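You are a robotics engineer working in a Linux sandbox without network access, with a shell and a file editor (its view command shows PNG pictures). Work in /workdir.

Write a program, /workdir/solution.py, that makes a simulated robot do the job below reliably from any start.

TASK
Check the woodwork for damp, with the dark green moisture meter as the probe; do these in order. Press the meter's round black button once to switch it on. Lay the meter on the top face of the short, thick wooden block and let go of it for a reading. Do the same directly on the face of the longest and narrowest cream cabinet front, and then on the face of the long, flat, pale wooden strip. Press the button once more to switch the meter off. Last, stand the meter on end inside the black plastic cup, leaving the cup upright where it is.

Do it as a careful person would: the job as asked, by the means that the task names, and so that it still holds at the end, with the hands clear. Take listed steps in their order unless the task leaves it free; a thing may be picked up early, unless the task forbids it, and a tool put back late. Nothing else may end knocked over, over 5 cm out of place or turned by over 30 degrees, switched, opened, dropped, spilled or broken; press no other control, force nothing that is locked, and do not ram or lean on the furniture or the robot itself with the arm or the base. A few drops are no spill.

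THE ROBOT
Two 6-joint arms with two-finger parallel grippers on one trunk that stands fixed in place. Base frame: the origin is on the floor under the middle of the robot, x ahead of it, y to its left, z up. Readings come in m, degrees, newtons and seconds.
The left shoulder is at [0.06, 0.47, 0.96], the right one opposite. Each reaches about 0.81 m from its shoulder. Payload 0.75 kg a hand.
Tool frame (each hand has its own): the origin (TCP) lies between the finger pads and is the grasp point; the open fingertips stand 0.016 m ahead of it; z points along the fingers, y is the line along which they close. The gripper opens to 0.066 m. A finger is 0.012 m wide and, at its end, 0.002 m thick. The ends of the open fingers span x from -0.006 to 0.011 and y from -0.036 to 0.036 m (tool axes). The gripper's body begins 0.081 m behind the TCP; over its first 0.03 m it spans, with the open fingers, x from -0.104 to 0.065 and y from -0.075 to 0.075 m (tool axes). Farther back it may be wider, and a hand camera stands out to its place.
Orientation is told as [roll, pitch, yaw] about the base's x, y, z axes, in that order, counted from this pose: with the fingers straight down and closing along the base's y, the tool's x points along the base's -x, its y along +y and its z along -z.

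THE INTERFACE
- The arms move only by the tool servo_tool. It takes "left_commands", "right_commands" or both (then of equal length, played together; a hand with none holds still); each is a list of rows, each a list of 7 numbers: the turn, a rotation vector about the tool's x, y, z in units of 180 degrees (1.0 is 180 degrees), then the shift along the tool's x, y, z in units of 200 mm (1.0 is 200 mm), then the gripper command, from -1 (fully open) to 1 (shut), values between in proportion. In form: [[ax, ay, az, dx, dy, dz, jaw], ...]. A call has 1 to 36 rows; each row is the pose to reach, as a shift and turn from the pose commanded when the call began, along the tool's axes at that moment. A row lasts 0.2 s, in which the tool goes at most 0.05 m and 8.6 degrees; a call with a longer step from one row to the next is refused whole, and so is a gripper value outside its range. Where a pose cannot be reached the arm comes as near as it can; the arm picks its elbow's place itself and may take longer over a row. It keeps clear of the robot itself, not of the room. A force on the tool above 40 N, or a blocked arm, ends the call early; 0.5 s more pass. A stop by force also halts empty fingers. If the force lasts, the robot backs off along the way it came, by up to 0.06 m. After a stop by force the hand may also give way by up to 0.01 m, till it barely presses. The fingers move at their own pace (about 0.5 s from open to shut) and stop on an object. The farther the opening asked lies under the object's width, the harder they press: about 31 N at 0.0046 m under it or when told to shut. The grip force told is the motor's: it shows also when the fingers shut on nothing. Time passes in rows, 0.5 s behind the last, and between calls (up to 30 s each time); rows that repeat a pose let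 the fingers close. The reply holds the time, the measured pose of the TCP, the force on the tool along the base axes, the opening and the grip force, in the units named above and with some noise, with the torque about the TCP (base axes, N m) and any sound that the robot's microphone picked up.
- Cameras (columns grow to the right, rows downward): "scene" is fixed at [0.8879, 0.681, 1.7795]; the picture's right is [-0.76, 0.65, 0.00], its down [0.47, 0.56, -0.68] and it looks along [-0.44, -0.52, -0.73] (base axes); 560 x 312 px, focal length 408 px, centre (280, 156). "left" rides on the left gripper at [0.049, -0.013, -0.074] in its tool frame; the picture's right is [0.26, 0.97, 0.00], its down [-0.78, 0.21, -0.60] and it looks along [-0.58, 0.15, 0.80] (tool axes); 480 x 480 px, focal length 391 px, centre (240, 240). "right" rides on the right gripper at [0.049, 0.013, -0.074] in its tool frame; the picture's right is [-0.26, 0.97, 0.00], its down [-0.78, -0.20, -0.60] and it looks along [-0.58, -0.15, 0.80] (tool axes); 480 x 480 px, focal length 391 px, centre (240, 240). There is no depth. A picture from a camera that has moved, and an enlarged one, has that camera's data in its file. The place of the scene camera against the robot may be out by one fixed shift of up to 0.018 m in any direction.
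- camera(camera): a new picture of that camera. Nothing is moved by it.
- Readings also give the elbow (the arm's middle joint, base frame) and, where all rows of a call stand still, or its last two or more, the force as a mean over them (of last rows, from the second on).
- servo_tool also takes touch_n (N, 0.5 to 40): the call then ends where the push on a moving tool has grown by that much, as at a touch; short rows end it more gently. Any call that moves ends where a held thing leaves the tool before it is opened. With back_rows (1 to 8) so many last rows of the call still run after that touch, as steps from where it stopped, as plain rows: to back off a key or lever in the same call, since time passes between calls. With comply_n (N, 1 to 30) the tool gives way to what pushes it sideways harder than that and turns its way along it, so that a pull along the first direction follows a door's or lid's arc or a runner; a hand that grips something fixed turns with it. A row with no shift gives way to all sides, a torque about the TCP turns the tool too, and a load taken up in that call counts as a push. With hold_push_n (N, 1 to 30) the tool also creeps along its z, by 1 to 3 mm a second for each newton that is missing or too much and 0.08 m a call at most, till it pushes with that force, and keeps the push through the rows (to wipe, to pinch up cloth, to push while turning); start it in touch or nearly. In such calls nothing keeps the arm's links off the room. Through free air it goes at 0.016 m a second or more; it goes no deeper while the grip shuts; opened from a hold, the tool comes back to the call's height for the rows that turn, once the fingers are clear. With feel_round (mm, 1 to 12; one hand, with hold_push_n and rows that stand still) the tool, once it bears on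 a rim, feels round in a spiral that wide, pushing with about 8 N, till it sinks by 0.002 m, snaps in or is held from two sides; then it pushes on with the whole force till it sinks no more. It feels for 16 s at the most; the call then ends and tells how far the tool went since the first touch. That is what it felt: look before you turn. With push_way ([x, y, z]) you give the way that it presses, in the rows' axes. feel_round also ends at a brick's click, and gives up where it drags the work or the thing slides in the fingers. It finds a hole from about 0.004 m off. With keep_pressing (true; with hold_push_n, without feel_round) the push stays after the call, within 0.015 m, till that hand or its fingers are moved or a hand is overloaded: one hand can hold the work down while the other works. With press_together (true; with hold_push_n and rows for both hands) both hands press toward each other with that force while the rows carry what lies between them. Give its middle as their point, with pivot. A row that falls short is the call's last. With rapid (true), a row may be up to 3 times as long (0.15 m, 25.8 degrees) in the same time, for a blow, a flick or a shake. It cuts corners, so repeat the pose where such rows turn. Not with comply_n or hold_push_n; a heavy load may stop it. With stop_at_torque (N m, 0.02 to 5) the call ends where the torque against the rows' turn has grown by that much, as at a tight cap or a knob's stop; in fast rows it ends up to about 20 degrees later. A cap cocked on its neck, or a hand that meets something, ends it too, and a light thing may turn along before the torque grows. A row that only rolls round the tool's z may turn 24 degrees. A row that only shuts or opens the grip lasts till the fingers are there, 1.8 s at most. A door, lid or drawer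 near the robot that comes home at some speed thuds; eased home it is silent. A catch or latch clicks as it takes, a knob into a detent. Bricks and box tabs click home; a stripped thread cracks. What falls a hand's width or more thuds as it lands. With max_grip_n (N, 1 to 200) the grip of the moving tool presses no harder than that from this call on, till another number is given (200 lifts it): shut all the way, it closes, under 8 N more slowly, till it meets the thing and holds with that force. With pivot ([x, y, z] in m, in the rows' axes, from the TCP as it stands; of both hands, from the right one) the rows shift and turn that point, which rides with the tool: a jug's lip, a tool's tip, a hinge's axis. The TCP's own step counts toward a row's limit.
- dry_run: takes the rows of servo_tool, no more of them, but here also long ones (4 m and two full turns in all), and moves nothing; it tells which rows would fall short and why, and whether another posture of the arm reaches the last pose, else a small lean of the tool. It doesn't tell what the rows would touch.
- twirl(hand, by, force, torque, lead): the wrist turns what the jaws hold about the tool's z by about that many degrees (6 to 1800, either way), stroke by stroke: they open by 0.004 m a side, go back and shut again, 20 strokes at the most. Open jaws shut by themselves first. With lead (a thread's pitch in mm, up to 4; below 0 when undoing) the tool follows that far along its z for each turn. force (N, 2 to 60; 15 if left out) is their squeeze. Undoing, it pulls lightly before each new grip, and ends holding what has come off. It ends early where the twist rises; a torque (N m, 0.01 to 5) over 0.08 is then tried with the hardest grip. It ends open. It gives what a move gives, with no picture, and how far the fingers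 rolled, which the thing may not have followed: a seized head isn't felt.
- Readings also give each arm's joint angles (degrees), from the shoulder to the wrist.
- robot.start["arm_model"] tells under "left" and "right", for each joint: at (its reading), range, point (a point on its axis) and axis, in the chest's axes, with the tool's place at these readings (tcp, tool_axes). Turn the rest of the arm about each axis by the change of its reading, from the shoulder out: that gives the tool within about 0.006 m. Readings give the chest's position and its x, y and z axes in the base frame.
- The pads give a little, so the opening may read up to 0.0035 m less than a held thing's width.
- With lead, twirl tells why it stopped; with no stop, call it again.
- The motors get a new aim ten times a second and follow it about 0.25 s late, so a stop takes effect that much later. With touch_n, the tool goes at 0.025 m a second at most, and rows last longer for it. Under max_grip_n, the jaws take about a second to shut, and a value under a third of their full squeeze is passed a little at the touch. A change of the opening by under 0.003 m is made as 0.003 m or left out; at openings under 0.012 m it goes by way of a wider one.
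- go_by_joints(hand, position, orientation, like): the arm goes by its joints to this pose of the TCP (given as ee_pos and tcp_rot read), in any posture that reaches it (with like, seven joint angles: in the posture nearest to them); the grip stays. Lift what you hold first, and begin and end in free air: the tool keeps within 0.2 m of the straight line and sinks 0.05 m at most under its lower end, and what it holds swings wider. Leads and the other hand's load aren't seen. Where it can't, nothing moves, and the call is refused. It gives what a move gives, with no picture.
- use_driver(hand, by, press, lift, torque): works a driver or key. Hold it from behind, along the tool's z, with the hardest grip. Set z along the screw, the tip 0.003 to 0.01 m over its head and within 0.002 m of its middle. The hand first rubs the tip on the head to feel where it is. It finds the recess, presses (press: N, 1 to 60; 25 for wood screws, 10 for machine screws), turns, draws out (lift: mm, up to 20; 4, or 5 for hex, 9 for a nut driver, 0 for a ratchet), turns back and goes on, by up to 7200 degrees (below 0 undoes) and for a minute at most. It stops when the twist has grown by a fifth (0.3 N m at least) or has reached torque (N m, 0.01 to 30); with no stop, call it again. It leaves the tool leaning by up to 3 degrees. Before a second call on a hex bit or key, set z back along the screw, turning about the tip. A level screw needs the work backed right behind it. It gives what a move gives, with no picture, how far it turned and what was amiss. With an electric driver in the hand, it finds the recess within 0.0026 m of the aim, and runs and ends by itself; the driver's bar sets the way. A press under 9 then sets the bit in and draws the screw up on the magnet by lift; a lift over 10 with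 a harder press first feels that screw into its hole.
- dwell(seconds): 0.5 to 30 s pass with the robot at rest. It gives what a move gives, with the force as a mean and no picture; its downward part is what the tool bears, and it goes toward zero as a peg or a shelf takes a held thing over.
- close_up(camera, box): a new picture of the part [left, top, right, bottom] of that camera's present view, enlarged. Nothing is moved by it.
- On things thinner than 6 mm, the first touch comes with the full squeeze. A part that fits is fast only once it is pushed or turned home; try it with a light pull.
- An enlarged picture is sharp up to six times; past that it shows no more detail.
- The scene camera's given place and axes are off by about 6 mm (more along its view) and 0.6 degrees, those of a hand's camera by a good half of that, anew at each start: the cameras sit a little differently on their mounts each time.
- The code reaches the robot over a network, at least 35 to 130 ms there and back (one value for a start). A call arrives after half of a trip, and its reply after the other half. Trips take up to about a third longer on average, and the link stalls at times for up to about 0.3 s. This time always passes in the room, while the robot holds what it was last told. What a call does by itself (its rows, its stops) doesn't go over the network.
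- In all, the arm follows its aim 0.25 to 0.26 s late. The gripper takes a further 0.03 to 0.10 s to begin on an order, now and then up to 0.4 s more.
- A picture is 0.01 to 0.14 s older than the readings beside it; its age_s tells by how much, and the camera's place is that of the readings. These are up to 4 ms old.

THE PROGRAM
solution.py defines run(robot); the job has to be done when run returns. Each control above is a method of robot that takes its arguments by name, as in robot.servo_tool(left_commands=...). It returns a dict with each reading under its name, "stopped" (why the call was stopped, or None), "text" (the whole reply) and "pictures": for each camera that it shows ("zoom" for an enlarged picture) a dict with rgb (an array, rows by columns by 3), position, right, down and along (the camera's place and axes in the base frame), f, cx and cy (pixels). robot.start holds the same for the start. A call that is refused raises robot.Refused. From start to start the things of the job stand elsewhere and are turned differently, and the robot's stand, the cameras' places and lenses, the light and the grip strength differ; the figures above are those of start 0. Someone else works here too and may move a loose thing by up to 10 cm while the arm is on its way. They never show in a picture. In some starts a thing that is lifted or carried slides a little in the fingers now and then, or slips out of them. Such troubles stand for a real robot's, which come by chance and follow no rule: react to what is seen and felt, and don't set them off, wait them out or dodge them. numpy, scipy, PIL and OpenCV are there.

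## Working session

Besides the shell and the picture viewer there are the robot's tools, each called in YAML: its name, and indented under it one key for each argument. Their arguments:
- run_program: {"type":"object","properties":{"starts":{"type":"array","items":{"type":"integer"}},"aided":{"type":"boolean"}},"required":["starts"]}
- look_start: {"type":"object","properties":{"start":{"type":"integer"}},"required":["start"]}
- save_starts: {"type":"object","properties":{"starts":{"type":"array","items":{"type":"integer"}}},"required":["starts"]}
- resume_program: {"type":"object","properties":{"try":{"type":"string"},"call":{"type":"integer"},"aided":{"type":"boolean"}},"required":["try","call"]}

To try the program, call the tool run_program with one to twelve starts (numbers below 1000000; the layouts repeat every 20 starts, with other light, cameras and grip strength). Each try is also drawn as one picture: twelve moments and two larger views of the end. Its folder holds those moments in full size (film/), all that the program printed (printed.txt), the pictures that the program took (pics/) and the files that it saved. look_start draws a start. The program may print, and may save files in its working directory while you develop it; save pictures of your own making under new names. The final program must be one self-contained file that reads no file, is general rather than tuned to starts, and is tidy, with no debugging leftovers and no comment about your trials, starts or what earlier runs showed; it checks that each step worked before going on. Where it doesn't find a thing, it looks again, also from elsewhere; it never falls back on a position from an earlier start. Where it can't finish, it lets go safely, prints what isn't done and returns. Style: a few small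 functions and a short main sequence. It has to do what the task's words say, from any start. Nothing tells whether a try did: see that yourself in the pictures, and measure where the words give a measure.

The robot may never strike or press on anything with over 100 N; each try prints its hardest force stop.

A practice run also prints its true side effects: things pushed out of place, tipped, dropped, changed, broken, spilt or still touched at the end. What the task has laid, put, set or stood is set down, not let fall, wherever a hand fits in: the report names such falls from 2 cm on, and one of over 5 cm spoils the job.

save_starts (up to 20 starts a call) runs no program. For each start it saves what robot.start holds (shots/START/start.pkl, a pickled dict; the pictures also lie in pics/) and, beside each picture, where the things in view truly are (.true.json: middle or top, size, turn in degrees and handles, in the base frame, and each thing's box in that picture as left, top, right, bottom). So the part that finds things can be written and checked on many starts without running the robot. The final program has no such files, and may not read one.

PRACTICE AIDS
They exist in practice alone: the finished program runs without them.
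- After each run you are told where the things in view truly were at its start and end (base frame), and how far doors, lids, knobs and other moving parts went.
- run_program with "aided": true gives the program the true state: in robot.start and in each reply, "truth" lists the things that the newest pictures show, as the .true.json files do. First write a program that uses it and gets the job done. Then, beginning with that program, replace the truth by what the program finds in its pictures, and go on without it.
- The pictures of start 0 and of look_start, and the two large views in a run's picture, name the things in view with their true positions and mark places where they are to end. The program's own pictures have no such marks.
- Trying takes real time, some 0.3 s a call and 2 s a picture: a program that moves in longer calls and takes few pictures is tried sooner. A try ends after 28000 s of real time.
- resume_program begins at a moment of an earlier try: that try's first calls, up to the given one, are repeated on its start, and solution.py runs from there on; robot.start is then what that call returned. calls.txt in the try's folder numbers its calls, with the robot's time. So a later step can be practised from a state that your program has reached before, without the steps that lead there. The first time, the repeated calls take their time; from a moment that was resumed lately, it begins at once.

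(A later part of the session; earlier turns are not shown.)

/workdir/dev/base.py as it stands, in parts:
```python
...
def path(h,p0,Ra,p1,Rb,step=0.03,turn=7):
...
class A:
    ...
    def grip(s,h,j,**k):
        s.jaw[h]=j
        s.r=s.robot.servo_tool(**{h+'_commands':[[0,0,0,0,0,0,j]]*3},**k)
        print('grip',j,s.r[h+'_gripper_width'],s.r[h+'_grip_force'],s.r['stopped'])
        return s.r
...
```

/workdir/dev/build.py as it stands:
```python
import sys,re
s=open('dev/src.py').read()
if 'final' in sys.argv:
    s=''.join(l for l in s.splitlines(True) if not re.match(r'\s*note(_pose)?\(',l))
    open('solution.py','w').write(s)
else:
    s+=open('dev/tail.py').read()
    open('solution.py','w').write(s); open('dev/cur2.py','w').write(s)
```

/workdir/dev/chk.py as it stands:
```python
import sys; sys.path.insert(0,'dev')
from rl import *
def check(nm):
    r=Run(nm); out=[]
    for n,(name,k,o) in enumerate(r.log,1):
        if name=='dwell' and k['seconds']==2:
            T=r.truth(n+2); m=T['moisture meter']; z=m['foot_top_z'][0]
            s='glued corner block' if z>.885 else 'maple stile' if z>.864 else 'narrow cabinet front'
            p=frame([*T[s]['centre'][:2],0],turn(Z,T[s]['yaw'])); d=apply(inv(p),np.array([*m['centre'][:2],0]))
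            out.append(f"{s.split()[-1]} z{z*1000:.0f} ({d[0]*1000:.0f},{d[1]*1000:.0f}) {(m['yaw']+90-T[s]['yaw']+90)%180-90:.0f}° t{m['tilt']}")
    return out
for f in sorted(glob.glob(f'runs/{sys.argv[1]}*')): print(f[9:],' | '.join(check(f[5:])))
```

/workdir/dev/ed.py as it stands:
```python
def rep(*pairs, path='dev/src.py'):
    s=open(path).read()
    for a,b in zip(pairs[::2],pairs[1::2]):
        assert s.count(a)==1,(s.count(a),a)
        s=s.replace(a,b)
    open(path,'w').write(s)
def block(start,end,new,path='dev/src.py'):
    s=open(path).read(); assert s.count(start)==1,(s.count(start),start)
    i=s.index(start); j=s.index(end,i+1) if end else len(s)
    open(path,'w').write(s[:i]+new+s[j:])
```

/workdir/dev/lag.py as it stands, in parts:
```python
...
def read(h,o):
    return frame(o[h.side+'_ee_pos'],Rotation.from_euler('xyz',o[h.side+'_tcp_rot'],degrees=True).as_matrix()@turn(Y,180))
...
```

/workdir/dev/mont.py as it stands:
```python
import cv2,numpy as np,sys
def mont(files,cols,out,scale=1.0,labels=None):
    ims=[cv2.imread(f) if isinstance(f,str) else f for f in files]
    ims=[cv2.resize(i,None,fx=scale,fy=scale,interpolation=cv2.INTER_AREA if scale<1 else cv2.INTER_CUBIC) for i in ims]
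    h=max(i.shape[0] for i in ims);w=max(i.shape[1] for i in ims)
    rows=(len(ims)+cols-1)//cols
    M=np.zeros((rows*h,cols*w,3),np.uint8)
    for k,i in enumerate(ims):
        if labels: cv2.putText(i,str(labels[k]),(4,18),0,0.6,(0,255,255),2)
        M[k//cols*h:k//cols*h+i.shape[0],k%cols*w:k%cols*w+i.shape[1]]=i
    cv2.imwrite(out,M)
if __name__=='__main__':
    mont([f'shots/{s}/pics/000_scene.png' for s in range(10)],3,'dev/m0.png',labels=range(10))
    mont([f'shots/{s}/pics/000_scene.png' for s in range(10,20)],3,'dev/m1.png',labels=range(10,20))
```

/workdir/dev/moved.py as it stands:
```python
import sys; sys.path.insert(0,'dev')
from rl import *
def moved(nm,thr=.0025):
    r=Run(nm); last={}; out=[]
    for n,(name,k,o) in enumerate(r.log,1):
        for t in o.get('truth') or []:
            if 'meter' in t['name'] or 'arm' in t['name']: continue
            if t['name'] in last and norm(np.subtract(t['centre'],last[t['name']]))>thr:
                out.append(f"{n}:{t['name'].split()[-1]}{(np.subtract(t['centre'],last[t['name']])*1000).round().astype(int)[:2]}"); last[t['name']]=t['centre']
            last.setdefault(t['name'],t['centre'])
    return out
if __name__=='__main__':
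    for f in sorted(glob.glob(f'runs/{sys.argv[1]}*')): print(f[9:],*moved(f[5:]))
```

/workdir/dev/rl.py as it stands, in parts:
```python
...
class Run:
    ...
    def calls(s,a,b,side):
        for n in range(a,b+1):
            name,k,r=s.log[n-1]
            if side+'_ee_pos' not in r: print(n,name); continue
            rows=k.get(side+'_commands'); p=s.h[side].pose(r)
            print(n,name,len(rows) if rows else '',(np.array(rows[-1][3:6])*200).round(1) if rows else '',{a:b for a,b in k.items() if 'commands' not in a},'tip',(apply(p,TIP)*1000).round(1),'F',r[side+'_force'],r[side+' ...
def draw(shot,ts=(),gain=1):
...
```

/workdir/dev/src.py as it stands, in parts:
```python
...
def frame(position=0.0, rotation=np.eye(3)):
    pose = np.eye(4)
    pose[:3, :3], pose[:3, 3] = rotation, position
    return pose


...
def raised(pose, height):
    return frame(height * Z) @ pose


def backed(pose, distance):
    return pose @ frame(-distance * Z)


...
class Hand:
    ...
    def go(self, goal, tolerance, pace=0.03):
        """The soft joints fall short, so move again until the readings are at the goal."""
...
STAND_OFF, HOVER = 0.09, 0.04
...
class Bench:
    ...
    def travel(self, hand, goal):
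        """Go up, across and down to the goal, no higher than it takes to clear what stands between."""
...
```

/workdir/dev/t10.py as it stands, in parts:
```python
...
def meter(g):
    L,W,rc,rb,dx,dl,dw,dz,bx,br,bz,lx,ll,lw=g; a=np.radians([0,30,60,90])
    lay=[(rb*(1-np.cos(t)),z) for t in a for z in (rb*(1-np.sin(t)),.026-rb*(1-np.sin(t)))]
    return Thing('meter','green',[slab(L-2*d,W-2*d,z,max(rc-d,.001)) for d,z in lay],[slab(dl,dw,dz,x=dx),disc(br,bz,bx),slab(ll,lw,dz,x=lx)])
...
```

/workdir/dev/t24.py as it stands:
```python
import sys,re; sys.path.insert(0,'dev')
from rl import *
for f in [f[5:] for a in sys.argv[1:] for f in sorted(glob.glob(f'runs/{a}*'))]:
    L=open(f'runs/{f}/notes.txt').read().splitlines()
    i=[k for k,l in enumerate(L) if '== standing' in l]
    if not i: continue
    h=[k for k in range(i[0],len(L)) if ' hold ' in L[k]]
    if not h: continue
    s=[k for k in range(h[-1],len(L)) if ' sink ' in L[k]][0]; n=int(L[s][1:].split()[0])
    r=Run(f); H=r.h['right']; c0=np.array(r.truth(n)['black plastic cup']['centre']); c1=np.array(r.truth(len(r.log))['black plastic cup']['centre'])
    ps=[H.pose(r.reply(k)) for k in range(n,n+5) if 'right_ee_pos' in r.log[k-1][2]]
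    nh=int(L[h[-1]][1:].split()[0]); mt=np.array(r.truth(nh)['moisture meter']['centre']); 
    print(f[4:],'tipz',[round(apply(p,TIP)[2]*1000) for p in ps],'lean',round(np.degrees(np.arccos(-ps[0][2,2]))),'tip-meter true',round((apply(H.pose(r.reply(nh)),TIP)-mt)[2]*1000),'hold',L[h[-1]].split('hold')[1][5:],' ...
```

run_program:
  starts: [131,133,134,135,136,137,138,139,140,141,146,148]
  aided: true

```text
start 131: the program ran to its end; ended at 458 s after 272 calls; force stops 0; side effects: none; picture: runs/023_start131/film.png
truly, at the start (base frame, m): moisture meter button middle [0.523, -0.384, 0.889], slid to -0.0 (shut 0.0, open 0.004); moisture meter middle [0.513, -0.395, 0.871], turned 137.0 degrees; glued corner block middle [0.683, -0.363, 0.877], turned 167.0 degrees; narrow cabinet front middle [0.405, 0.078, 0.848], turned 88.0 degrees; maple stile middle [0.418, -0.069, 0.859], turned 89.0 degrees; black plastic cup middle [0.555, -0.278, 0.887], turned 90.0 degrees; right hinge arm middle [0.317, -0.439, 0.89], turned to -0.0 degrees (shut 0.0, open 80.0)
truly, at the end (base frame, m): moisture meter button middle [0.545, -0.266, 0.889], slid to -0.0 (shut 0.0, open 0.004); moisture meter middle [0.553, -0.282, 0.903], turned -151.0 degrees; glued corner block middle [0.683, -0.363, 0.877], turned 167.0 degrees; narrow cabinet front middle [0.405, 0.078, 0.848], turned 88.0 degrees; maple stile middle [0.418, -0.069, 0.859], turned 89.0 degrees; black plastic cup middle [0.553, -0.282, 0.887], turned 89.0 degrees; right hinge arm middle [0.317, -0.439, 0.89], turned to -0.0 degrees (shut 0.0, open 80.0); left hinge arm middle [0.321, -0.82, 0.89], turned to -0.0 degrees (shut 0.0, open 80.0); hinged cabinet front middle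 [0.553, -0.635, 0.85], turned 91.0 degrees
truly, parts that move: moisture meter button slides from 0 (shut) to 4 (open) mm: -0 at the start, -0 to -0 on the way, -0 at the end; right hinge arm turns from 0 (shut) to 80 (open) degrees: -0 at the start, -0 to -0 on the way, -0 at the end; left hinge arm turns from 0 (shut) to 80 (open) degrees: -0 at the start, -0 to -0 on the way, -0 at the end

start 133: the program ran to its end; ended at 486 s after 296 calls; force stops 0; side effects: none; picture: runs/023_start133/film.png
truly, at the start (base frame, m): moisture meter button middle [0.417, -0.354, 0.889], slid to -0.0 (shut 0.0, open 0.004); moisture meter middle [0.41, -0.342, 0.871], turned 30.0 degrees; glued corner block middle [0.725, -0.338, 0.877], turned -35.0 degrees; narrow cabinet front middle [0.405, 0.128, 0.848], turned 88.0 degrees; maple stile middle [0.418, -0.02, 0.859], turned 89.0 degrees; black plastic cup middle [0.555, -0.229, 0.887], turned 90.0 degrees; right hinge arm middle [0.316, -0.389, 0.89], turned to -0.0 degrees (shut 0.0, open 80.0)
truly, at the end (base frame, m): moisture meter button middle [0.537, -0.228, 0.889], slid to -0.0 (shut 0.0, open 0.004); moisture meter middle [0.555, -0.23, 0.903], turned -99.0 degrees; glued corner block middle [0.725, -0.338, 0.877], turned -35.0 degrees; narrow cabinet front middle [0.405, 0.128, 0.848], turned 88.0 degrees; maple stile middle [0.418, -0.02, 0.859], turned 89.0 degrees; black plastic cup middle [0.555, -0.23, 0.887], turned 89.0 degrees; right hinge arm middle [0.316, -0.389, 0.89], turned to -0.0 degrees (shut 0.0, open 80.0); left hinge arm middle [0.32, -0.77, 0.89], turned to -0.0 degrees (shut 0.0, open 80.0); hinged cabinet front middle [0.553, -0.585, 0.85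], turned 91.0 degrees; plain cabinet front middle [0.526, -0.605, 0.829], turned 89.0 degrees
truly, parts that move: moisture meter button slides from 0 (shut) to 4 (open) mm: -0 at the start, -0 to -0 on the way, -0 at the end; right hinge arm turns from 0 (shut) to 80 (open) degrees: -0 at the start, -0 to -0 on the way, -0 at the end; left hinge arm turns from 0 (shut) to 80 (open) degrees: -0 at the start, -0 to -0 on the way, -0 at the end
[247 410s] MISHAP the meter slipped from the fingers

start 134: the program ran to its end; ended at 494 s after 302 calls; force stops 0; side effects: none; picture: runs/023_start134/film.png
truly, at the start (base frame, m): moisture meter button middle [0.419, -0.344, 0.889], slid to -0.0 (shut 0.0, open 0.004); moisture meter middle [0.411, -0.332, 0.871], turned 34.0 degrees; glued corner block middle [0.654, -0.351, 0.877], turned -153.0 degrees; narrow cabinet front middle [0.405, 0.128, 0.848], turned 88.0 degrees; maple stile middle [0.418, -0.019, 0.859], turned 89.0 degrees; black plastic cup middle [0.555, -0.228, 0.887], turned 90.0 degrees; right hinge arm middle [0.317, -0.389, 0.89], turned to -0.0 degrees (shut 0.0, open 80.0); hinged cabinet front middle [0.553, -0.585, 0.85], turned 91.0 degrees; plain cabinet front middle [0.526, -0.605, 0.829], turned 89.0 degrees
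truly, at the end (base frame, m): moisture meter button middle [0.542, -0.216, 0.889], slid to -0.0 (shut 0.0, open 0.004); moisture meter middle [0.553, -0.23, 0.903], turned -140.0 degrees; glued corner block middle [0.654, -0.351, 0.877], turned -153.0 degrees; narrow cabinet front middle [0.405, 0.128, 0.848], turned 88.0 degrees; maple stile middle [0.418, -0.019, 0.859], turned 89.0 degrees; black plastic cup middle [0.554, -0.23, 0.887], turned 90.0 degrees; right hinge arm middle [0.317, -0.389, 0.89], turned to -0.0 degrees (shut 0.0, open 80.0); left hinge arm middle [0.321, -0.77, 0.89], turned to -0.0 degrees (shut 0.0, open 80.0); hinged cabinet front middle [0.553, -0.585, 0.85], turned 91.0 degrees; plain cabinet front middle [0.526, -0.605, 0.829], turned 89.0 degrees
truly, parts that move: moisture meter button slides from 0 (shut) to 4 (open) mm: -0 at the start, -0 to -0 on the way, -0 at the end; right hinge arm turns from 0 (shut) to 80 (open) degrees: -0 at the start, -0 to -0 on the way, -0 at the end; left hinge arm turns from 0 (shut) to 80 (open) degrees: -0 at the start, -0 to -0 on the way, -0 at the end
[218 358s] MISHAP the meter is not where it was
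[226 372s] MISHAP the meter is not where it was
[234 386s] MISHAP the meter is not where it was

start 135: the program ran to its end; ended at 454 s after 268 calls; force stops 0; side effects: none; picture: runs/023_start135/film.png
truly, at the start (base frame, m): moisture meter button middle [0.4, -0.265, 0.889], slid to -0.0 (shut 0.0, open 0.004); moisture meter middle [0.413, -0.258, 0.871], turned -63.0 degrees; glued corner block middle [0.703, -0.21, 0.877], turned -174.0 degrees; narrow cabinet front middle [0.405, 0.228, 0.848], turned 88.0 degrees; maple stile middle [0.418, 0.08, 0.859], turned 89.0 degrees; black plastic cup middle [0.555, -0.129, 0.887], turned 90.0 degrees; right hinge arm middle [0.316, -0.289, 0.89], turned to -0.0 degrees (shut 0.0, open 80.0); short cabinet front middle [0.471, 0.142, 0.829], turned 89.0 degrees
truly, at the end (base frame, m): moisture meter button middle [0.536, -0.129, 0.917], slid to -0.0 (shut 0.0, open 0.004); moisture meter middle [0.554, -0.129, 0.903], turned 91.0 degrees; glued corner block middle [0.703, -0.21, 0.877], turned -174.0 degrees; narrow cabinet front middle [0.405, 0.228, 0.848], turned 88.0 degrees; maple stile middle [0.418, 0.08, 0.859], turned 89.0 degrees; black plastic cup middle [0.555, -0.129, 0.887], turned 91.0 degrees; right hinge arm middle [0.316, -0.289, 0.89], turned to -0.0 degrees (shut 0.0, open 80.0); left hinge arm middle [0.32, -0.67, 0.89], turned to -0.0 degrees (shut 0.0, open 80.0); plain cabinet front middle [0.526, -0.505, 0.829], turned 89.0 degrees; hinged cabinet front middle [0.553, -0.485, 0.85], turned 91.0 degrees
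truly, parts that move: moisture meter button slides from 0 (shut) to 4 (open) mm: -0 at the start, -0 to -0 on the way, -0 at the end; right hinge arm turns from 0 (shut) to 80 (open) degrees: -0 at the start, -0 to -0 on the way, -0 at the end; left hinge arm turns from 0 (shut) to 80 (open) degrees: -0 at the start, -0 to -0 on the way, -0 at the end

start 136: the program ran to its end; ended at 478 s after 292 calls; force stops 0; side effects: none; picture: runs/023_start136/film.png
truly, at the start (base frame, m): moisture meter button middle [0.423, -0.358, 0.889], slid to -0.0 (shut 0.0, open 0.004); moisture meter middle [0.424, -0.344, 0.871], turned -5.0 degrees; glued corner block middle [0.734, -0.324, 0.877], turned -134.0 degrees; narrow cabinet front middle [0.405, 0.128, 0.848], turned 88.0 degrees; maple stile middle [0.418, -0.019, 0.859], turned 89.0 degrees; black plastic cup middle [0.555, -0.228, 0.887], turned 90.0 degrees; right hinge arm middle [0.317, -0.389, 0.89], turned to -0.0 degrees (shut 0.0, open 80.0); hinged cabinet front middle [0.553, -0.585, 0.85], turned 91.0 degrees
truly, at the end (base frame, m): moisture meter button middle [0.539, -0.226, 0.889], slid to -0.0 (shut 0.0, open 0.004); moisture meter middle [0.557, -0.229, 0.903], turned -100.0 degrees; glued corner block middle [0.734, -0.324, 0.877], turned -134.0 degrees; narrow cabinet front middle [0.405, 0.128, 0.848], turned 88.0 degrees; maple stile middle [0.418, -0.019, 0.859], turned 89.0 degrees; black plastic cup middle [0.557, -0.229, 0.887], turned 89.0 degrees; right hinge arm middle [0.317, -0.389, 0.89], turned to -0.0 degrees (shut 0.0, open 80.0); left hinge arm middle [0.321, -0.77, 0.89], turned to -0.0 degrees (shut 0.0, open 80.0); hinged cabinet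 front middle [0.553, -0.585, 0.85], turned 91.0 degrees; plain cabinet front middle [0.526, -0.605, 0.829], turned 89.0 degrees
truly, parts that move: moisture meter button slides from 0 (shut) to 4 (open) mm: -0 at the start, -0 to -0 on the way, -0 at the end; right hinge arm turns from 0 (shut) to 80 (open) degrees: -0 at the start, -0 to -0 on the way, -0 at the end; left hinge arm turns from 0 (shut) to 80 (open) degrees: -0 at the start, -0 to -0 on the way, -0 at the end
[218 360s] MISHAP the meter is not where it was
[226 374s] MISHAP the meter is not where it was

start 137: the program ran to its end; ended at 441 s after 270 calls; force stops 0; side effects: none; picture: runs/023_start137/film.png
truly, at the start (base frame, m): moisture meter button middle [0.528, -0.28, 0.889], slid to -0.0 (shut 0.0, open 0.004); moisture meter middle [0.514, -0.277, 0.871], turned 78.0 degrees; glued corner block middle [0.704, -0.324, 0.877], turned -171.0 degrees; narrow cabinet front middle [0.455, 0.178, 0.848], turned 88.0 degrees; maple stile middle [0.468, 0.03, 0.859], turned 89.0 degrees; black plastic cup middle [0.605, -0.179, 0.887], turned 90.0 degrees; right hinge arm middle [0.366, -0.339, 0.89], turned to -0.0 degrees (shut 0.0, open 80.0); short cabinet front middle [0.521, 0.092, 0.829], turned 89.0 degrees
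truly, at the end (base frame, m): moisture meter button middle [0.589, -0.175, 0.889], slid to -0.0 (shut 0.0, open 0.004); moisture meter middle [0.606, -0.181, 0.903], turned -110.0 degrees; glued corner block middle [0.704, -0.324, 0.877], turned -172.0 degrees; narrow cabinet front middle [0.455, 0.178, 0.848], turned 88.0 degrees; maple stile middle [0.468, 0.031, 0.859], turned 89.0 degrees; black plastic cup middle [0.606, -0.181, 0.887], turned 90.0 degrees; right hinge arm middle [0.366, -0.339, 0.89], turned to -0.0 degrees (shut 0.0, open 80.0); left hinge arm middle [0.37, -0.72, 0.89], turned to -0.0 degrees (shut 0.0, open 80.0)
truly, parts that move: moisture meter button slides from 0 (shut) to 4 (open) mm: -0 at the start, -0 to -0 on the way, -0 at the end; right hinge arm turns from 0 (shut) to 80 (open) degrees: -0 at the start, -0 to -0 on the way, -0 at the end; left hinge arm turns from 0 (shut) to 80 (open) degrees: -0 at the start, -0 to -0 on the way, -0 at the end

start 138: the program ran to its end; ended at 519 s after 324 calls; force stops 0; side effects: none; picture: runs/023_start138/film.png
truly, at the start (base frame, m): moisture meter button middle [0.428, -0.293, 0.889], slid to -0.0 (shut 0.0, open 0.004); moisture meter middle [0.416, -0.285, 0.871], turned 58.0 degrees; glued corner block middle [0.623, -0.299, 0.877], turned 165.0 degrees; narrow cabinet front middle [0.405, 0.178, 0.848], turned 88.0 degrees; maple stile middle [0.418, 0.03, 0.859], turned 89.0 degrees; black plastic cup middle [0.555, -0.179, 0.887], turned 90.0 degrees; right hinge arm middle [0.316, -0.339, 0.89], turned to -0.0 degrees (shut 0.0, open 80.0); short cabinet front middle [0.471, 0.092, 0.829], turned 89.0 degrees; hinged cabinet front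 middle [0.553, -0.535, 0.85], turned 91.0 degrees
truly, at the end (base frame, m): moisture meter button middle [0.537, -0.174, 0.889], slid to -0.0 (shut 0.0, open 0.004); moisture meter middle [0.553, -0.183, 0.903], turned -120.0 degrees; glued corner block middle [0.623, -0.299, 0.877], turned 165.0 degrees; narrow cabinet front middle [0.405, 0.178, 0.848], turned 88.0 degrees; maple stile middle [0.417, 0.031, 0.859], turned 88.0 degrees; black plastic cup middle [0.553, -0.183, 0.887], turned 89.0 degrees; right hinge arm middle [0.316, -0.339, 0.89], turned to -0.0 degrees (shut 0.0, open 80.0); left hinge arm middle [0.32, -0.72, 0.89], turned to -0.0 degrees (shut 0.0, open 80.0); plain cabinet front middle [0.526, -0.555, 0.829], turned 89.0 degrees; hinged cabinet front middle [0.553, -0.535, 0.85], turned 91.0 degrees
truly, parts that move: moisture meter button slides from 0 (shut) to 4 (open) mm: -0 at the start, -0 to -0 on the way, -0 at the end; right hinge arm turns from 0 (shut) to 80 (open) degrees: -0 at the start, -0 to -0 on the way, -0 at the end; left hinge arm turns from 0 (shut) to 80 (open) degrees: -0 at the start, -0 to -0 on the way, -0 at the end
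[250 404s] MISHAP the meter slipped from the fingers
[274 440s] MISHAP the meter slipped from the fingers

start 139: the program ran to its end; ended at 464 s after 282 calls; force stops 0; side effects: none; picture: runs/023_start139/film.png
truly, at the start (base frame, m): moisture meter button middle [0.522, -0.256, 0.889], slid to -0.0 (shut 0.0, open 0.004); moisture meter middle [0.536, -0.256, 0.871], turned -90.0 degrees; glued corner block middle [0.754, -0.274, 0.877], turned -171.0 degrees; narrow cabinet front middle [0.405, 0.228, 0.848], turned 88.0 degrees; maple stile middle [0.418, 0.08, 0.859], turned 89.0 degrees; black plastic cup middle [0.555, -0.129, 0.887], turned 90.0 degrees; right hinge arm middle [0.316, -0.289, 0.89], turned to -0.0 degrees (shut 0.0, open 80.0); short cabinet front middle [0.471, 0.142, 0.829], turned 89.0 degrees
truly, at the end (base frame, m): moisture meter button middle [0.54, -0.129, 0.917], slid to -0.0 (shut 0.0, open 0.004); moisture meter middle [0.557, -0.129, 0.903], turned 90.0 degrees; glued corner block middle [0.754, -0.274, 0.877], turned -171.0 degrees; narrow cabinet front middle [0.405, 0.228, 0.848], turned 88.0 degrees; maple stile middle [0.418, 0.08, 0.859], turned 89.0 degrees; black plastic cup middle [0.557, -0.129, 0.887], turned 90.0 degrees; right hinge arm middle [0.316, -0.289, 0.89], turned to -0.0 degrees (shut 0.0, open 80.0); left hinge arm middle [0.32, -0.67, 0.89], turned to -0.0 degrees (shut 0.0, open 80.0); plain cabinet front middle [0.526, -0.505, 0.829], turned 89.0 degrees; hinged cabinet front middle [0.553, -0.485, 0.85], turned 91.0 degrees
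truly, parts that move: moisture meter button slides from 0 (shut) to 4 (open) mm: -0 at the start, -0 to -0 on the way, -0 at the end; right hinge arm turns from 0 (shut) to 80 (open) degrees: -0 at the start, -0 to -0 on the way, -0 at the end; left hinge arm turns from 0 (shut) to 80 (open) degrees: -0 at the start, -0 to -0 on the way, -0 at the end

start 140: the program ran to its end; ended at 438 s after 272 calls; force stops 0; side effects: none; picture: runs/023_start140/film.png
truly, at the start (base frame, m): moisture meter button middle [0.445, -0.248, 0.889], slid to -0.0 (shut 0.0, open 0.004); moisture meter middle [0.457, -0.256, 0.871], turned -123.0 degrees; glued corner block middle [0.682, -0.27, 0.877], turned -12.0 degrees; narrow cabinet front middle [0.405, 0.228, 0.848], turned 88.0 degrees; maple stile middle [0.418, 0.08, 0.859], turned 89.0 degrees; black plastic cup middle [0.555, -0.129, 0.887], turned 90.0 degrees; right hinge arm middle [0.316, -0.289, 0.89], turned to -0.0 degrees (shut 0.0, open 80.0); short cabinet front middle [0.471, 0.142, 0.829], turned 89.0 degrees
truly, at the end (base frame, m): moisture meter button middle [0.538, -0.129, 0.917], slid to -0.0 (shut 0.0, open 0.004); moisture meter middle [0.556, -0.129, 0.903], turned 90.0 degrees; glued corner block middle [0.682, -0.27, 0.877], turned -11.0 degrees; narrow cabinet front middle [0.404, 0.228, 0.848], turned 88.0 degrees; maple stile middle [0.417, 0.08, 0.859], turned 89.0 degrees; black plastic cup middle [0.555, -0.129, 0.887], turned 90.0 degrees; right hinge arm middle [0.316, -0.289, 0.89], turned to -0.0 degrees (shut 0.0, open 80.0); left hinge arm middle [0.32, -0.67, 0.89], turned to -0.0 degrees (shut 0.0, open 80.0); plain cabinet front middle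 [0.526, -0.505, 0.829], turned 89.0 degrees; hinged cabinet front middle [0.553, -0.485, 0.85], turned 91.0 degrees
truly, parts that move: moisture meter button slides from 0 (shut) to 4 (open) mm: -0 at the start, -0 to -0 on the way, -0 at the end; right hinge arm turns from 0 (shut) to 80 (open) degrees: -0 at the start, -0 to -0 on the way, -0 at the end; left hinge arm turns from 0 (shut) to 80 (open) degrees: -0 at the start, -0 to -0 on the way, -0 at the end

start 141: the program ran to its end; ended at 462 s after 281 calls; force stops 0; side effects: none; picture: runs/023_start141/film.png
truly, at the start (base frame, m): moisture meter button middle [0.409, -0.375, 0.889], slid to -0.0 (shut 0.0, open 0.004); moisture meter middle [0.423, -0.377, 0.871], turned -97.0 degrees; glued corner block middle [0.681, -0.377, 0.877], turned -21.0 degrees; narrow cabinet front middle [0.405, 0.078, 0.848], turned 88.0 degrees; maple stile middle [0.418, -0.07, 0.859], turned 89.0 degrees; black plastic cup middle [0.555, -0.279, 0.887], turned 90.0 degrees; right hinge arm middle [0.316, -0.439, 0.89], turned to -0.0 degrees (shut 0.0, open 80.0); hinged cabinet front middle [0.553, -0.635, 0.85], turned 91.0 degrees; plain cabinet front middle [0.526, -0.655, 0.829], turned 89.0 degrees
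truly, at the end (base frame, m): moisture meter button middle [0.541, -0.294, 0.917], slid to -0.0 (shut 0.0, open 0.004); moisture meter middle [0.55, -0.279, 0.903], turned 150.0 degrees; glued corner block middle [0.681, -0.377, 0.877], turned -21.0 degrees; narrow cabinet front middle [0.405, 0.078, 0.848], turned 88.0 degrees; maple stile middle [0.418, -0.069, 0.859], turned 89.0 degrees; black plastic cup middle [0.55, -0.279, 0.887], turned 90.0 degrees; right hinge arm middle [0.316, -0.439, 0.89], turned to -0.0 degrees (shut 0.0, open 80.0); left hinge arm middle [0.32, -0.82, 0.89], turned to -0.0 degrees (shut 0.0, open 80.0)
truly, parts that move: moisture meter button slides from 0 (shut) to 4 (open) mm: -0 at the start, -0 to -0 on the way, -0 at the end; right hinge arm turns from 0 (shut) to 80 (open) degrees: -0 at the start, -0 to -0 on the way, -0 at the end; left hinge arm turns from 0 (shut) to 80 (open) degrees: -0 at the start, -0 to -0 on the way, -0 at the end

start 146: the program ran to its end; ended at 444 s after 275 calls; force stops 0; side effects: none; picture: runs/023_start146/film.png
truly, at the start (base frame, m): moisture meter button middle [0.394, -0.344, 0.889], slid to -0.0 (shut 0.0, open 0.004); moisture meter middle [0.404, -0.354, 0.871], turned -136.0 degrees; glued corner block middle [0.723, -0.318, 0.877], turned 152.0 degrees; narrow cabinet front middle [0.405, 0.128, 0.848], turned 88.0 degrees; maple stile middle [0.418, -0.019, 0.859], turned 89.0 degrees; black plastic cup middle [0.555, -0.228, 0.887], turned 90.0 degrees; right hinge arm middle [0.317, -0.389, 0.89], turned to -0.0 degrees (shut 0.0, open 80.0); hinged cabinet front middle [0.553, -0.585, 0.85], turned 91.0 degrees
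truly, at the end (base frame, m): moisture meter button middle [0.538, -0.223, 0.889], slid to -0.0 (shut 0.0, open 0.004); moisture meter middle [0.552, -0.234, 0.903], turned -130.0 degrees; glued corner block middle [0.723, -0.318, 0.877], turned 152.0 degrees; narrow cabinet front middle [0.405, 0.128, 0.848], turned 88.0 degrees; maple stile middle [0.418, -0.019, 0.859], turned 89.0 degrees; black plastic cup middle [0.552, -0.234, 0.887], turned 91.0 degrees; right hinge arm middle [0.317, -0.389, 0.89], turned to -0.0 degrees (shut 0.0, open 80.0); left hinge arm middle [0.321, -0.77, 0.89], turned to -0.0 degrees (shut 0.0, open 80.0)
truly, parts that move: moisture meter button slides from 0 (shut) to 4 (open) mm: -0 at the start, -0 to 0.3 on the way, -0 at the end; right hinge arm turns from 0 (shut) to 80 (open) degrees: -0 at the start, -0 to -0 on the way, -0 at the end; left hinge arm turns from 0 (shut) to 80 (open) degrees: -0 at the start, -0 to -0 on the way, -0 at the end

start 148: the program ran to its end; ended at 442 s after 274 calls; force stops 0; side effects: none; picture: runs/023_start148/film.png
truly, at the start (base frame, m): moisture meter button middle [0.399, -0.315, 0.89], slid to -0.0 (shut 0.0, open 0.004); moisture meter middle [0.39, -0.327, 0.873], turned 142.0 degrees; glued corner block middle [0.646, -0.375, 0.877], turned 161.0 degrees; narrow cabinet front middle [0.405, 0.128, 0.848], turned 88.0 degrees; maple stile middle [0.418, -0.019, 0.859], turned 89.0 degrees; black plastic cup middle [0.555, -0.228, 0.887], turned 90.0 degrees; right hinge arm middle [0.317, -0.389, 0.89], turned to -0.0 degrees (shut 0.0, open 80.0); hinged cabinet front middle [0.553, -0.585, 0.85], turned 91.0 degrees; plain cabinet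 front middle [0.526, -0.605, 0.829], turned 89.0 degrees
truly, at the end (base frame, m): moisture meter button middle [0.548, -0.245, 0.917], slid to -0.0 (shut 0.0, open 0.004); moisture meter middle [0.554, -0.228, 0.903], turned 160.0 degrees; glued corner block middle [0.646, -0.375, 0.877], turned 161.0 degrees; narrow cabinet front middle [0.405, 0.128, 0.848], turned 88.0 degrees; maple stile middle [0.418, -0.019, 0.859], turned 89.0 degrees; black plastic cup middle [0.554, -0.228, 0.887], turned 90.0 degrees; right hinge arm middle [0.317, -0.389, 0.89], turned to -0.0 degrees (shut 0.0, open 80.0); left hinge arm middle [0.321, -0.77, 0.89], turned to -0.0 degrees (shut 0.0, open 80.0); hinged cabinet front middle [0.553, -0.585, 0.85], turned 91.0 degrees
truly, parts that move: moisture meter button slides from 0 (shut) to 4 (open) mm: -0 at the start, -0 to -0 on the way, -0 at the end; right hinge arm turns from 0 (shut) to 80 (open) degrees: -0 at the start, -0 to -0 on the way, -0 at the end; left hinge arm turns from 0 (shut) to 80 (open) degrees: -0 at the start, -0 to -0 on the way, -0 at the end
```

```bash
cd /workdir && python3 - <<'E'
import sys,re; sys.path.insert(0,'dev')
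from rl import *
for f in sorted(glob.glob('runs/01[2-8]*/notes.txt')+glob.glob('runs/02*/notes.txt')):
    L=open(f).read().splitlines()
    for k,l in enumerate(L):
        if 'MISHAP the meter slipped' in l:
            n=int(l[1:].split()[0]); pl=[x for x in L[:k] if ' plan ' in x][-1]; side=pl.split()[3]
            try: r=Run(f.split('/')[1])
            except Exception as e: print(f,e); continue
            g=max(j for j in range(n) if (r.log[j][1].get(side+'_commands') or [[1]*7])[0][:6]==[0]*6)
            print(f[5:17],pl.split('plan')[1][:52],'| calls since grip',n-g-1,'w',[r.log[j][2].get(side+'_gripper_width') for j in range(g,n)],'gf',r.log[g][2][side+'_grip_force'],'dz',round(1000*(r.log[n-1][2][side+'_ee_pos'][2]-r.log[g][2][side+'_ee_pos'][2])),'dxy',round(1000*norm(np.subtract(r.log[n-1][2][side+'_ee_pos'][:2],r.log[g][2][side+'_ee_pos'][:2]))),r.log[n-1][2].get('heard'))
E
grep -A14 "== switching the meter off" runs/023_start134/notes.txt | cut -c1-150; grep -A14 "== switching the meter off" runs/023_start136/notes.txt | cut -c1-150
```

```text
012_start44/  left strip 60.8 lean 20 tip [0.    0.    0.013] pos | calls since grip 2 w [0.0544, 0.0544, 0.0] gf 29.3 dz 52 dxy 2 None
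013_start50/  left strip 64.0 lean 26 tip [0.    0.    0.009] pos | calls since grip 3 w [0.0544, 0.0544, 0.0544, 0.0] gf 32.8 dz 78 dxy 94 None
013_start55/  left cabinet front 2.4 lean 0 tip [0.    0.    0.00 | calls since grip 3 w [0.0547, 0.0547, 0.0557, 0.0] gf 20.6 dz 55 dxy 1 None
018_start67/  right block 6.8 lean 26 tip [0.    0.    0.009] pos | calls since grip 1 w [0.0543, 0.0] gf 31.8 dz 95 dxy 2 None
018_start77/  right cup 43.4 lean 45 tip [-0.038  0.     0.009] p | calls since grip 1 w [0.0545, 0.0] gf 33.9 dz 97 dxy 1 None
020_start89/  right block 10.5 lean 32 tip [0.    0.    0.009] po | calls since grip 1 w [0.0542, 0.0] gf 31.9 dz 44 dxy 4 None
021_start107  left cabinet front 2.5 lean 0 tip [0.    0.    0.00 | calls since grip 3 w [0.0545, 0.0545, 0.0548, 0.0] gf 25.2 dz 39 dxy 1 None
022_start124  right cup 37.5 lean 45 tip [-0.038  0.     0.009] p | calls since grip 1 w [0.0544, 0.0] gf 30.3 dz 104 dxy 2 None
022_start132  right cabinet front 74.5 lean 38 tip [0.    0.    0 | calls since grip 1 w [0.0544, 0.0] gf 29.7 dz 69 dxy 3 None
023_start133  right cup 44.3 lean 40 tip [-0.038  0.     0.009] p | calls since grip 1 w [0.0544, 0.0] gf 30.0 dz 97 dxy 1 None
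023_start138  right cup 47.1 lean 40 tip [-0.038  0.     0.009] p | calls since grip 1 w [0.0543, 0.0] gf 28.9 dz 106 dxy 2 None
023_start138  right cup 23.1 lean 35 tip [-0.038  0.     0.009] p | calls since grip 1 w [0.0543, 0.0] gf 29.5 dz 99 dxy 1 None
[212 348s] == switching the meter off
[215 353s] rec meter [0.64]
[215 353s]     meter q 0.80 at [ 0.415 -0.009  0.885] yaw 88 err [-3.4  2.6  3.5] 0.0 tilt 0
[215 353s] display 0.19
[218 358s]     meter q 0.53 at [ 0.413 -0.011  0.882] yaw 88 err [-5.   1.   0.3] -0.2 tilt 0
[218 358s] MISHAP the meter is not where it was
[223 367s] rec meter [0.66]
[223 367s]     meter q 0.73 at [ 0.415 -0.01   0.886] yaw 88 err [-3.2  2.5  3.6] 0.0 tilt 0
[223 367s] display 0.19
[226 372s]     meter q 0.61 at [ 0.413 -0.011  0.883] yaw 89 err [-5.5  0.7  0.9] 0.6 tilt 0
[226 372s] MISHAP the meter is not where it was
[231 381s] rec meter [0.68]
[231 381s]     meter q 0.75 at [ 0.415 -0.009  0.886] yaw 88 err [-3.2  2.7  3.8] 0.0 tilt 0
[231 381s] display 0.19
[234 386s]     meter q 0.54 at [ 0.413 -0.011  0.882] yaw 88 err [-4.8  1.1  0.2] -0.0 tilt 0
[212 349s] == switching the meter off
[215 354s] rec meter [0.82]
[215 354s]     meter q 0.65 at [ 0.413 -0.001  0.88 ] yaw 91 err [-4.6  2.1 -1.8] 3.2 tilt 0
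[215 354s] rec meter [0.53 0.75 0.82 0.67 0.55]
[215 354s]     meter q 0.83 at [ 0.413 -0.001  0.889] yaw 88 err [-5.1  1.8  7. ] 0.4 tilt 0
[215 354s] display 0.29
[218 360s]     meter q 0.55 at [ 0.411 -0.003  0.883] yaw 88 err [-6.6  0.3  0.8] 0.3 tilt 0
[218 360s] MISHAP the meter is not where it was
[223 369s] rec meter [0.73]
[223 369s]     meter q 0.76 at [ 0.413 -0.001  0.889] yaw 89 err [-4.8  1.9  7. ] 0.6 tilt 0
[223 369s] display 0.32
[226 374s]     meter q 0.50 at [ 0.403 -0.024  0.903] yaw 88 err [-15.4 -20.5  20.6] 0.5 tilt 0
[226 374s] MISHAP the meter is not where it was
[231 383s] rec meter [0.74]
[231 383s]     meter q 0.79 at [ 0.413 -0.001  0.889] yaw 89 err [-4.8  1.8  7. ] 0.6 tilt 0
```

```bash
cd /workdir && python3 dev/chk.py 023; python3 dev/moved.py 023; python3 dev/t24.py 023 | cut -c1-170; grep -n STAND_OFF dev/src.py; grep -A16 -m1 "MISHAP" runs/023_start138/notes.txt | cut -c1-150
```

```text
start131 block z896 (15,-1) -1° t0 | front z858 (-80,84) -1° t0 | front z850 (75,-1) 1° t0 | stile z869 (46,-1) 0° t0
start133 block z896 (4,1) 15° t0 | front z858 (-125,77) -1° t0 | front z850 (76,-0) 0° t0 | stile z869 (15,-4) -1° t0
start134 block z896 (-1,-0) -1° t0 | front z858 (-121,93) -1° t0 | front z850 (77,-1) 0° t0 | stile z869 (7,0) -1° t0
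start135 block z896 (15,-1) 16° t0 | front z858 (-228,83) 1° t0 | front z850 (76,5) 0° t0 | stile z869 (-76,1) 0° t0
start136 block z896 (1,-1) -15° t0 | front z858 (-117,79) 0° t0 | front z850 (80,3) 0° t0 | stile z869 (16,0) -1° t0
start137 block z896 (-1,-1) -15° t0 | front z858 (-186,84) 0° t0 | front z850 (77,3) 2° t0 | stile z869 (-35,0) 0° t0
start138 block z896 (-2,-1) 0° t0 | front z858 (-178,95) 0° t0 | front z850 (77,1) 0° t0 | stile z869 (-29,-1) -1° t0
start139 block z896 (16,0) -29° t0 | front z858 (-225,99) 0° t0 | front z850 (76,3) 0° t0 | stile z869 (-80,-1) 1° t0
start140 block z896 (3,6) 1° t0 | front z858 (-218,85) 0° t0 | front z850 (79,1) 0° t0 | stile z869 (-77,-1) 1° t0
start141 block z896 (-1,1) 0° t0 | front z858 (-65,97) 1° t0 | front z850 (72,2) 0° t0 | stile z869 (72,-3) -1° t0
start146 block z896 (13,-3) 29° t0 | front z858 (-118,92) -1° t0 | front z850 (78,1) 1° t0 | stile z869 (13,0) 0° t0
start148 block z896 (11,1) 1° t0 | front z858 (-133,88) 0° t0 | front z850 (88,0) 1° t0 | stile z869 (20,-1) 0° t0
start131 266:cup[-2 -4]
start133
start134
start135
start136
start137
start138 316:cup[-2 -3]
start139
start140
start141 274:cup[-5  1]
start146 267:cup[-2 -5]
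start148
start131 tipz [945, 946, 946, 961, 1023] lean 48 tip-meter true 37 hold  [-1.8 -0.1 -0.3] [-0.2  1.6 -0.7] cup moved [-2. -3.  0.]
start133 tipz [943, 942, 942, 954, 967] lean 56 tip-meter true 39 hold  [-0.1 -0.7  1. ] [ 0.3 -1.  -0.1] cup moved [-1. -1.  0.]
start134 tipz [944, 945, 944, 956, 972] lean 56 tip-meter true 37 hold  [ 0.4 -0.5  1.5] [-0.4 -1.4 -0.5] cup moved [-1. -2.  0.]
start135 tipz [941, 939, 940, 948, 965] lean 56 tip-meter true 36 hold  [ 1.  -0.2  2. ] [0.  0.9 0.1] cup moved [0. 0. 0.]
start136 tipz [943, 942, 942, 954, 967] lean 56 tip-meter true 40 hold  [ 0.1 -1.   0.6] [-0.2 -0.8 -0.3] cup moved [0. 0. 0.]
start137 tipz [944, 943, 943, 953, 966] lean 51 tip-meter true 33 hold  [-1.4 -0.4  1.7] [-0.2 -0.8 -0.2] cup moved [ 1. -1.  0.]
start138 tipz [942, 942, 942, 954, 967] lean 51 tip-meter true 37 hold  [ 0.5 -1.   1.7] [-0.1 -0.9 -1. ] cup moved [-2. -4.  0.]
start139 tipz [945, 945, 942, 942, 964] lean 56 tip-meter true 39 hold  [-4.   0.3 -0. ] [-0.  -0.2 -0.9] cup moved [0. 0. 0.]
start140 tipz [944, 944, 942, 948, 967] lean 53 tip-meter true 40 hold  [-3.7  0.1 -1.7] [-0.3 -2.4 -0.4] cup moved [0. 0. 0.]
start141 tipz [944, 941, 942, 958, 997] lean 56 tip-meter true 37 hold  [-1.1  0.4  0.8] [-0.3  1.4 -0.3] cup moved [-3. -1.  0.]
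start146 tipz [942, 942, 943, 954, 968] lean 51 tip-meter true 36 hold  [-0.6 -0.6  2. ] [ 0.2 -1.4 -0.4] cup moved [-3. -4.  0.]
start148 tipz [944, 944, 944, 953, 969] lean 52 tip-meter true 41 hold  [-6.3  0.3 -0.2] [ 0.2  1.5 -0.3] cup moved [-2.  0.  0.]
550:STAND_OFF, HOVER = 0.09, 0.04
653:        slack = min(hand.slack(near) for near in (pose, raised(pose, rise), backed(pose, STAND_OFF)))
700:        self.travel(hand, backed(self.meter.pose @ grip, STAND_OFF))
748:        hand.go(backed(pose, STAND_OFF), 0.012, 0.01)
[250 404s] MISHAP the meter slipped from the fingers
[255 413s] rec cup [0.72]
[255 413s]     cup q 0.88 at [ 0.563 -0.18   0.889] yaw 28 err [ 7.9 -1.4  1.5] 28.2 tilt 0
[255 413s] green 0.016761417
[258 416s] rec meter [0.86]
[258 416s]     meter q 0.49 at [ 0.426 -0.047  0.871] yaw 89 err [  9.7  -2.8 -11.2] 1.1 tilt 0
[258 416s] rec meter [0.49 0.62 0.86 0.75 0.62]
[258 416s]     meter q 0.79 at [ 0.425 -0.046  0.885] yaw 89 err [ 9.3 -1.8  3.2] 1.0 tilt 0
[261 420s] rec cup [0.73]
[261 420s]     cup q 0.91 at [ 0.563 -0.18   0.889] yaw 25 err [ 8.5 -1.4  1.7] 24.7 tilt 0
[262 420s] plan right cup 23.1 lean 35 tip [-0.038  0.     0.009] posture [  0.47 -65.89  46.49 -84.82]
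[265 426s]     meter q 0.91 at [ 0.423 -0.045  0.88 ] yaw 88 err [ 7.5 -1.1 -1.9] -0.2 tilt 0
[272 436s] sink 6 [-1.3  0.  -0.4] [3.9, 2.8, 5.3]
[274 440s] STOP stopped in row 7 (right hand): the held thing left the tool; the commanded pose is now the measured 
[274 440s] MISHAP the meter slipped from the fingers
[279 449s] rec cup [0.72]
[279 449s]     cup q 0.88 at [ 0.563 -0.18   0.889] yaw -150 err [ 8.  -1.4  1.7] 29.6 tilt 0
```

```bash
cd /workdir && python3 - <<'E'
import sys; sys.path.insert(0,'dev')
from ed import *
rep("STAND_OFF, HOVER = 0.09, 0.04\n","HOVER = 0.04\nSTAND_OFF = frame([0.035, 0, -0.085])  # from here the camera has a good view of where the fingers work\n",
"raised(pose, rise), backed(pose, STAND_OFF)))","raised(pose, rise), pose @ STAND_OFF))",
"self.travel(hand, backed(self.meter.pose @ grip, STAND_OFF))","self.travel(hand, self.meter.pose @ grip @ STAND_OFF)",
"hand.go(backed(pose, STAND_OFF), 0.012, 0.01)","hand.go(pose @ STAND_OFF, 0.012, 0.01)")
E
python3 dev/build.py; cat dev/exp8.py; ls dev/plan0.py; sed -n 1,40p dev/t21.py
```

```text
# emulate things being moved: corrupt the beliefs once per thing
_rng = np.random.default_rng(); _done = set(); _shift = {}
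_locate, _search, _approach = Bench.locate, search, Bench.approach
def _off(thing, size):
    a = _rng.uniform(0, 360); d = turn(Z, a) @ X * size
    thing.pose = frame(thing.pose[:3, 3] + d, turn(Z, _rng.uniform(-20, 20) * (thing.name != "strip")) @ thing.pose[:3, :3]); note("FAKE", thing.name, d.round(3)); return d
def _loc(s, hand, thing):
    shot = _locate(s, hand, thing)
    _S["n" + thing.name] = k = _S.get("n" + thing.name, 0) + 1
    if thing is s.meter and _rng.uniform() < 0.35: _S["fake"] = True
    if thing is not s.meter and k == (2 if thing is s.cup else 1) and len(_S["log"]) > 60:
        _shift[thing.name] = _off(thing, _rng.uniform(0.03, 0.09))
    return shot
def _app(s, hand, grip):
    if _S.pop("fake", None):
        _off(s.meter, _rng.uniform(0.02, 0.09))
    return _approach(s, hand, grip)
def search(shots, thing, middle, radius, *a, **k):
    if radius == 0.04 and thing.name in _shift:
        d = _shift.pop(thing.name); p, q = _search(shots, thing, middle - d, radius, *a, **k)
        return frame(d) @ p, q
    return _search(shots, thing, middle, radius, *a, **k)
Bench.locate, Bench.approach = _loc, _app
dev/plan0.py
import sys; sys.path.insert(0,'dev')
from rl import *
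import re
cur2.note=lambda *a:None
def cases(name):
    r=Run(name); L=open(f'runs/{name}/notes.txt').read().splitlines()
    for a,b in zip(L,L[1:]):
        g=re.match(r'\[(\d+) \d+s\] hold ([\d.]+) \[(.*?)\] \[(.*?)\]',a)
        if g: yield r,int(g[1]),np.array(g[3].split(),float)/1000,np.array(g[4].split(),float),b
def prior(r,n):
    "held as the program believed it, from the last fit before the grip"
    side=r.side(n); h=r.h[side]; k=n
    while r.reply(k-1)[side+'_gripper_width']<.06: k-=1
    L=open(f'runs/{r.name}/notes.txt').read().splitlines(); last=None
    for l in L:
        g=re.match(r'\[(\d+) \d+s\]\s+meter q ([\d.]+) at \[(.*?)\] yaw (-?\d+)',l)
        if g and int(g[1])<k: last=g
    p=frame(np.array(last[3].split(),float)-.013*Z,turn(Z,float(last[4]))); held=inv(h.pose(r.reply(k)))@p; held[1,3]=0
    return held
if __name__=='__main__':
  ims=[]
  for name in sys.argv[1:]:
    for r,n,d,w,line in cases(name):
        r.name=name; sh=r.shot(n); tool=r.h[r.side(n)].pose(r.reply(n)); held=prior(r,n); m=r.b.meter; p0=tool@held
        out=[]
        for s in SLIDES[2:7]:
            p,q=fit([sh],m,[p0@s],PINCHED); D=inv(p0)@p; out.append(f"{D[0,3]*1000:5.1f},{D[2,3]*1000:4.1f},{np.degrees(D[0,2]):4.1f} q{q:.2f}")
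        print(name[4:],n,' | '.join(out),'<',d[0]*1000,w[1],line[line.index('err'):][:26])
        if abs(d[0])>.008 or abs(w[1])>4: ims.append(draw(sh,[(m,fit([sh],m,[p0],PINCHED)[0]),(m,p0@frame(d,Rotation.from_rotvec(w,degrees=True).as_matrix()))],1.4))
  if ims: mont(ims[:3],3,'dev/o.png',.9)
```

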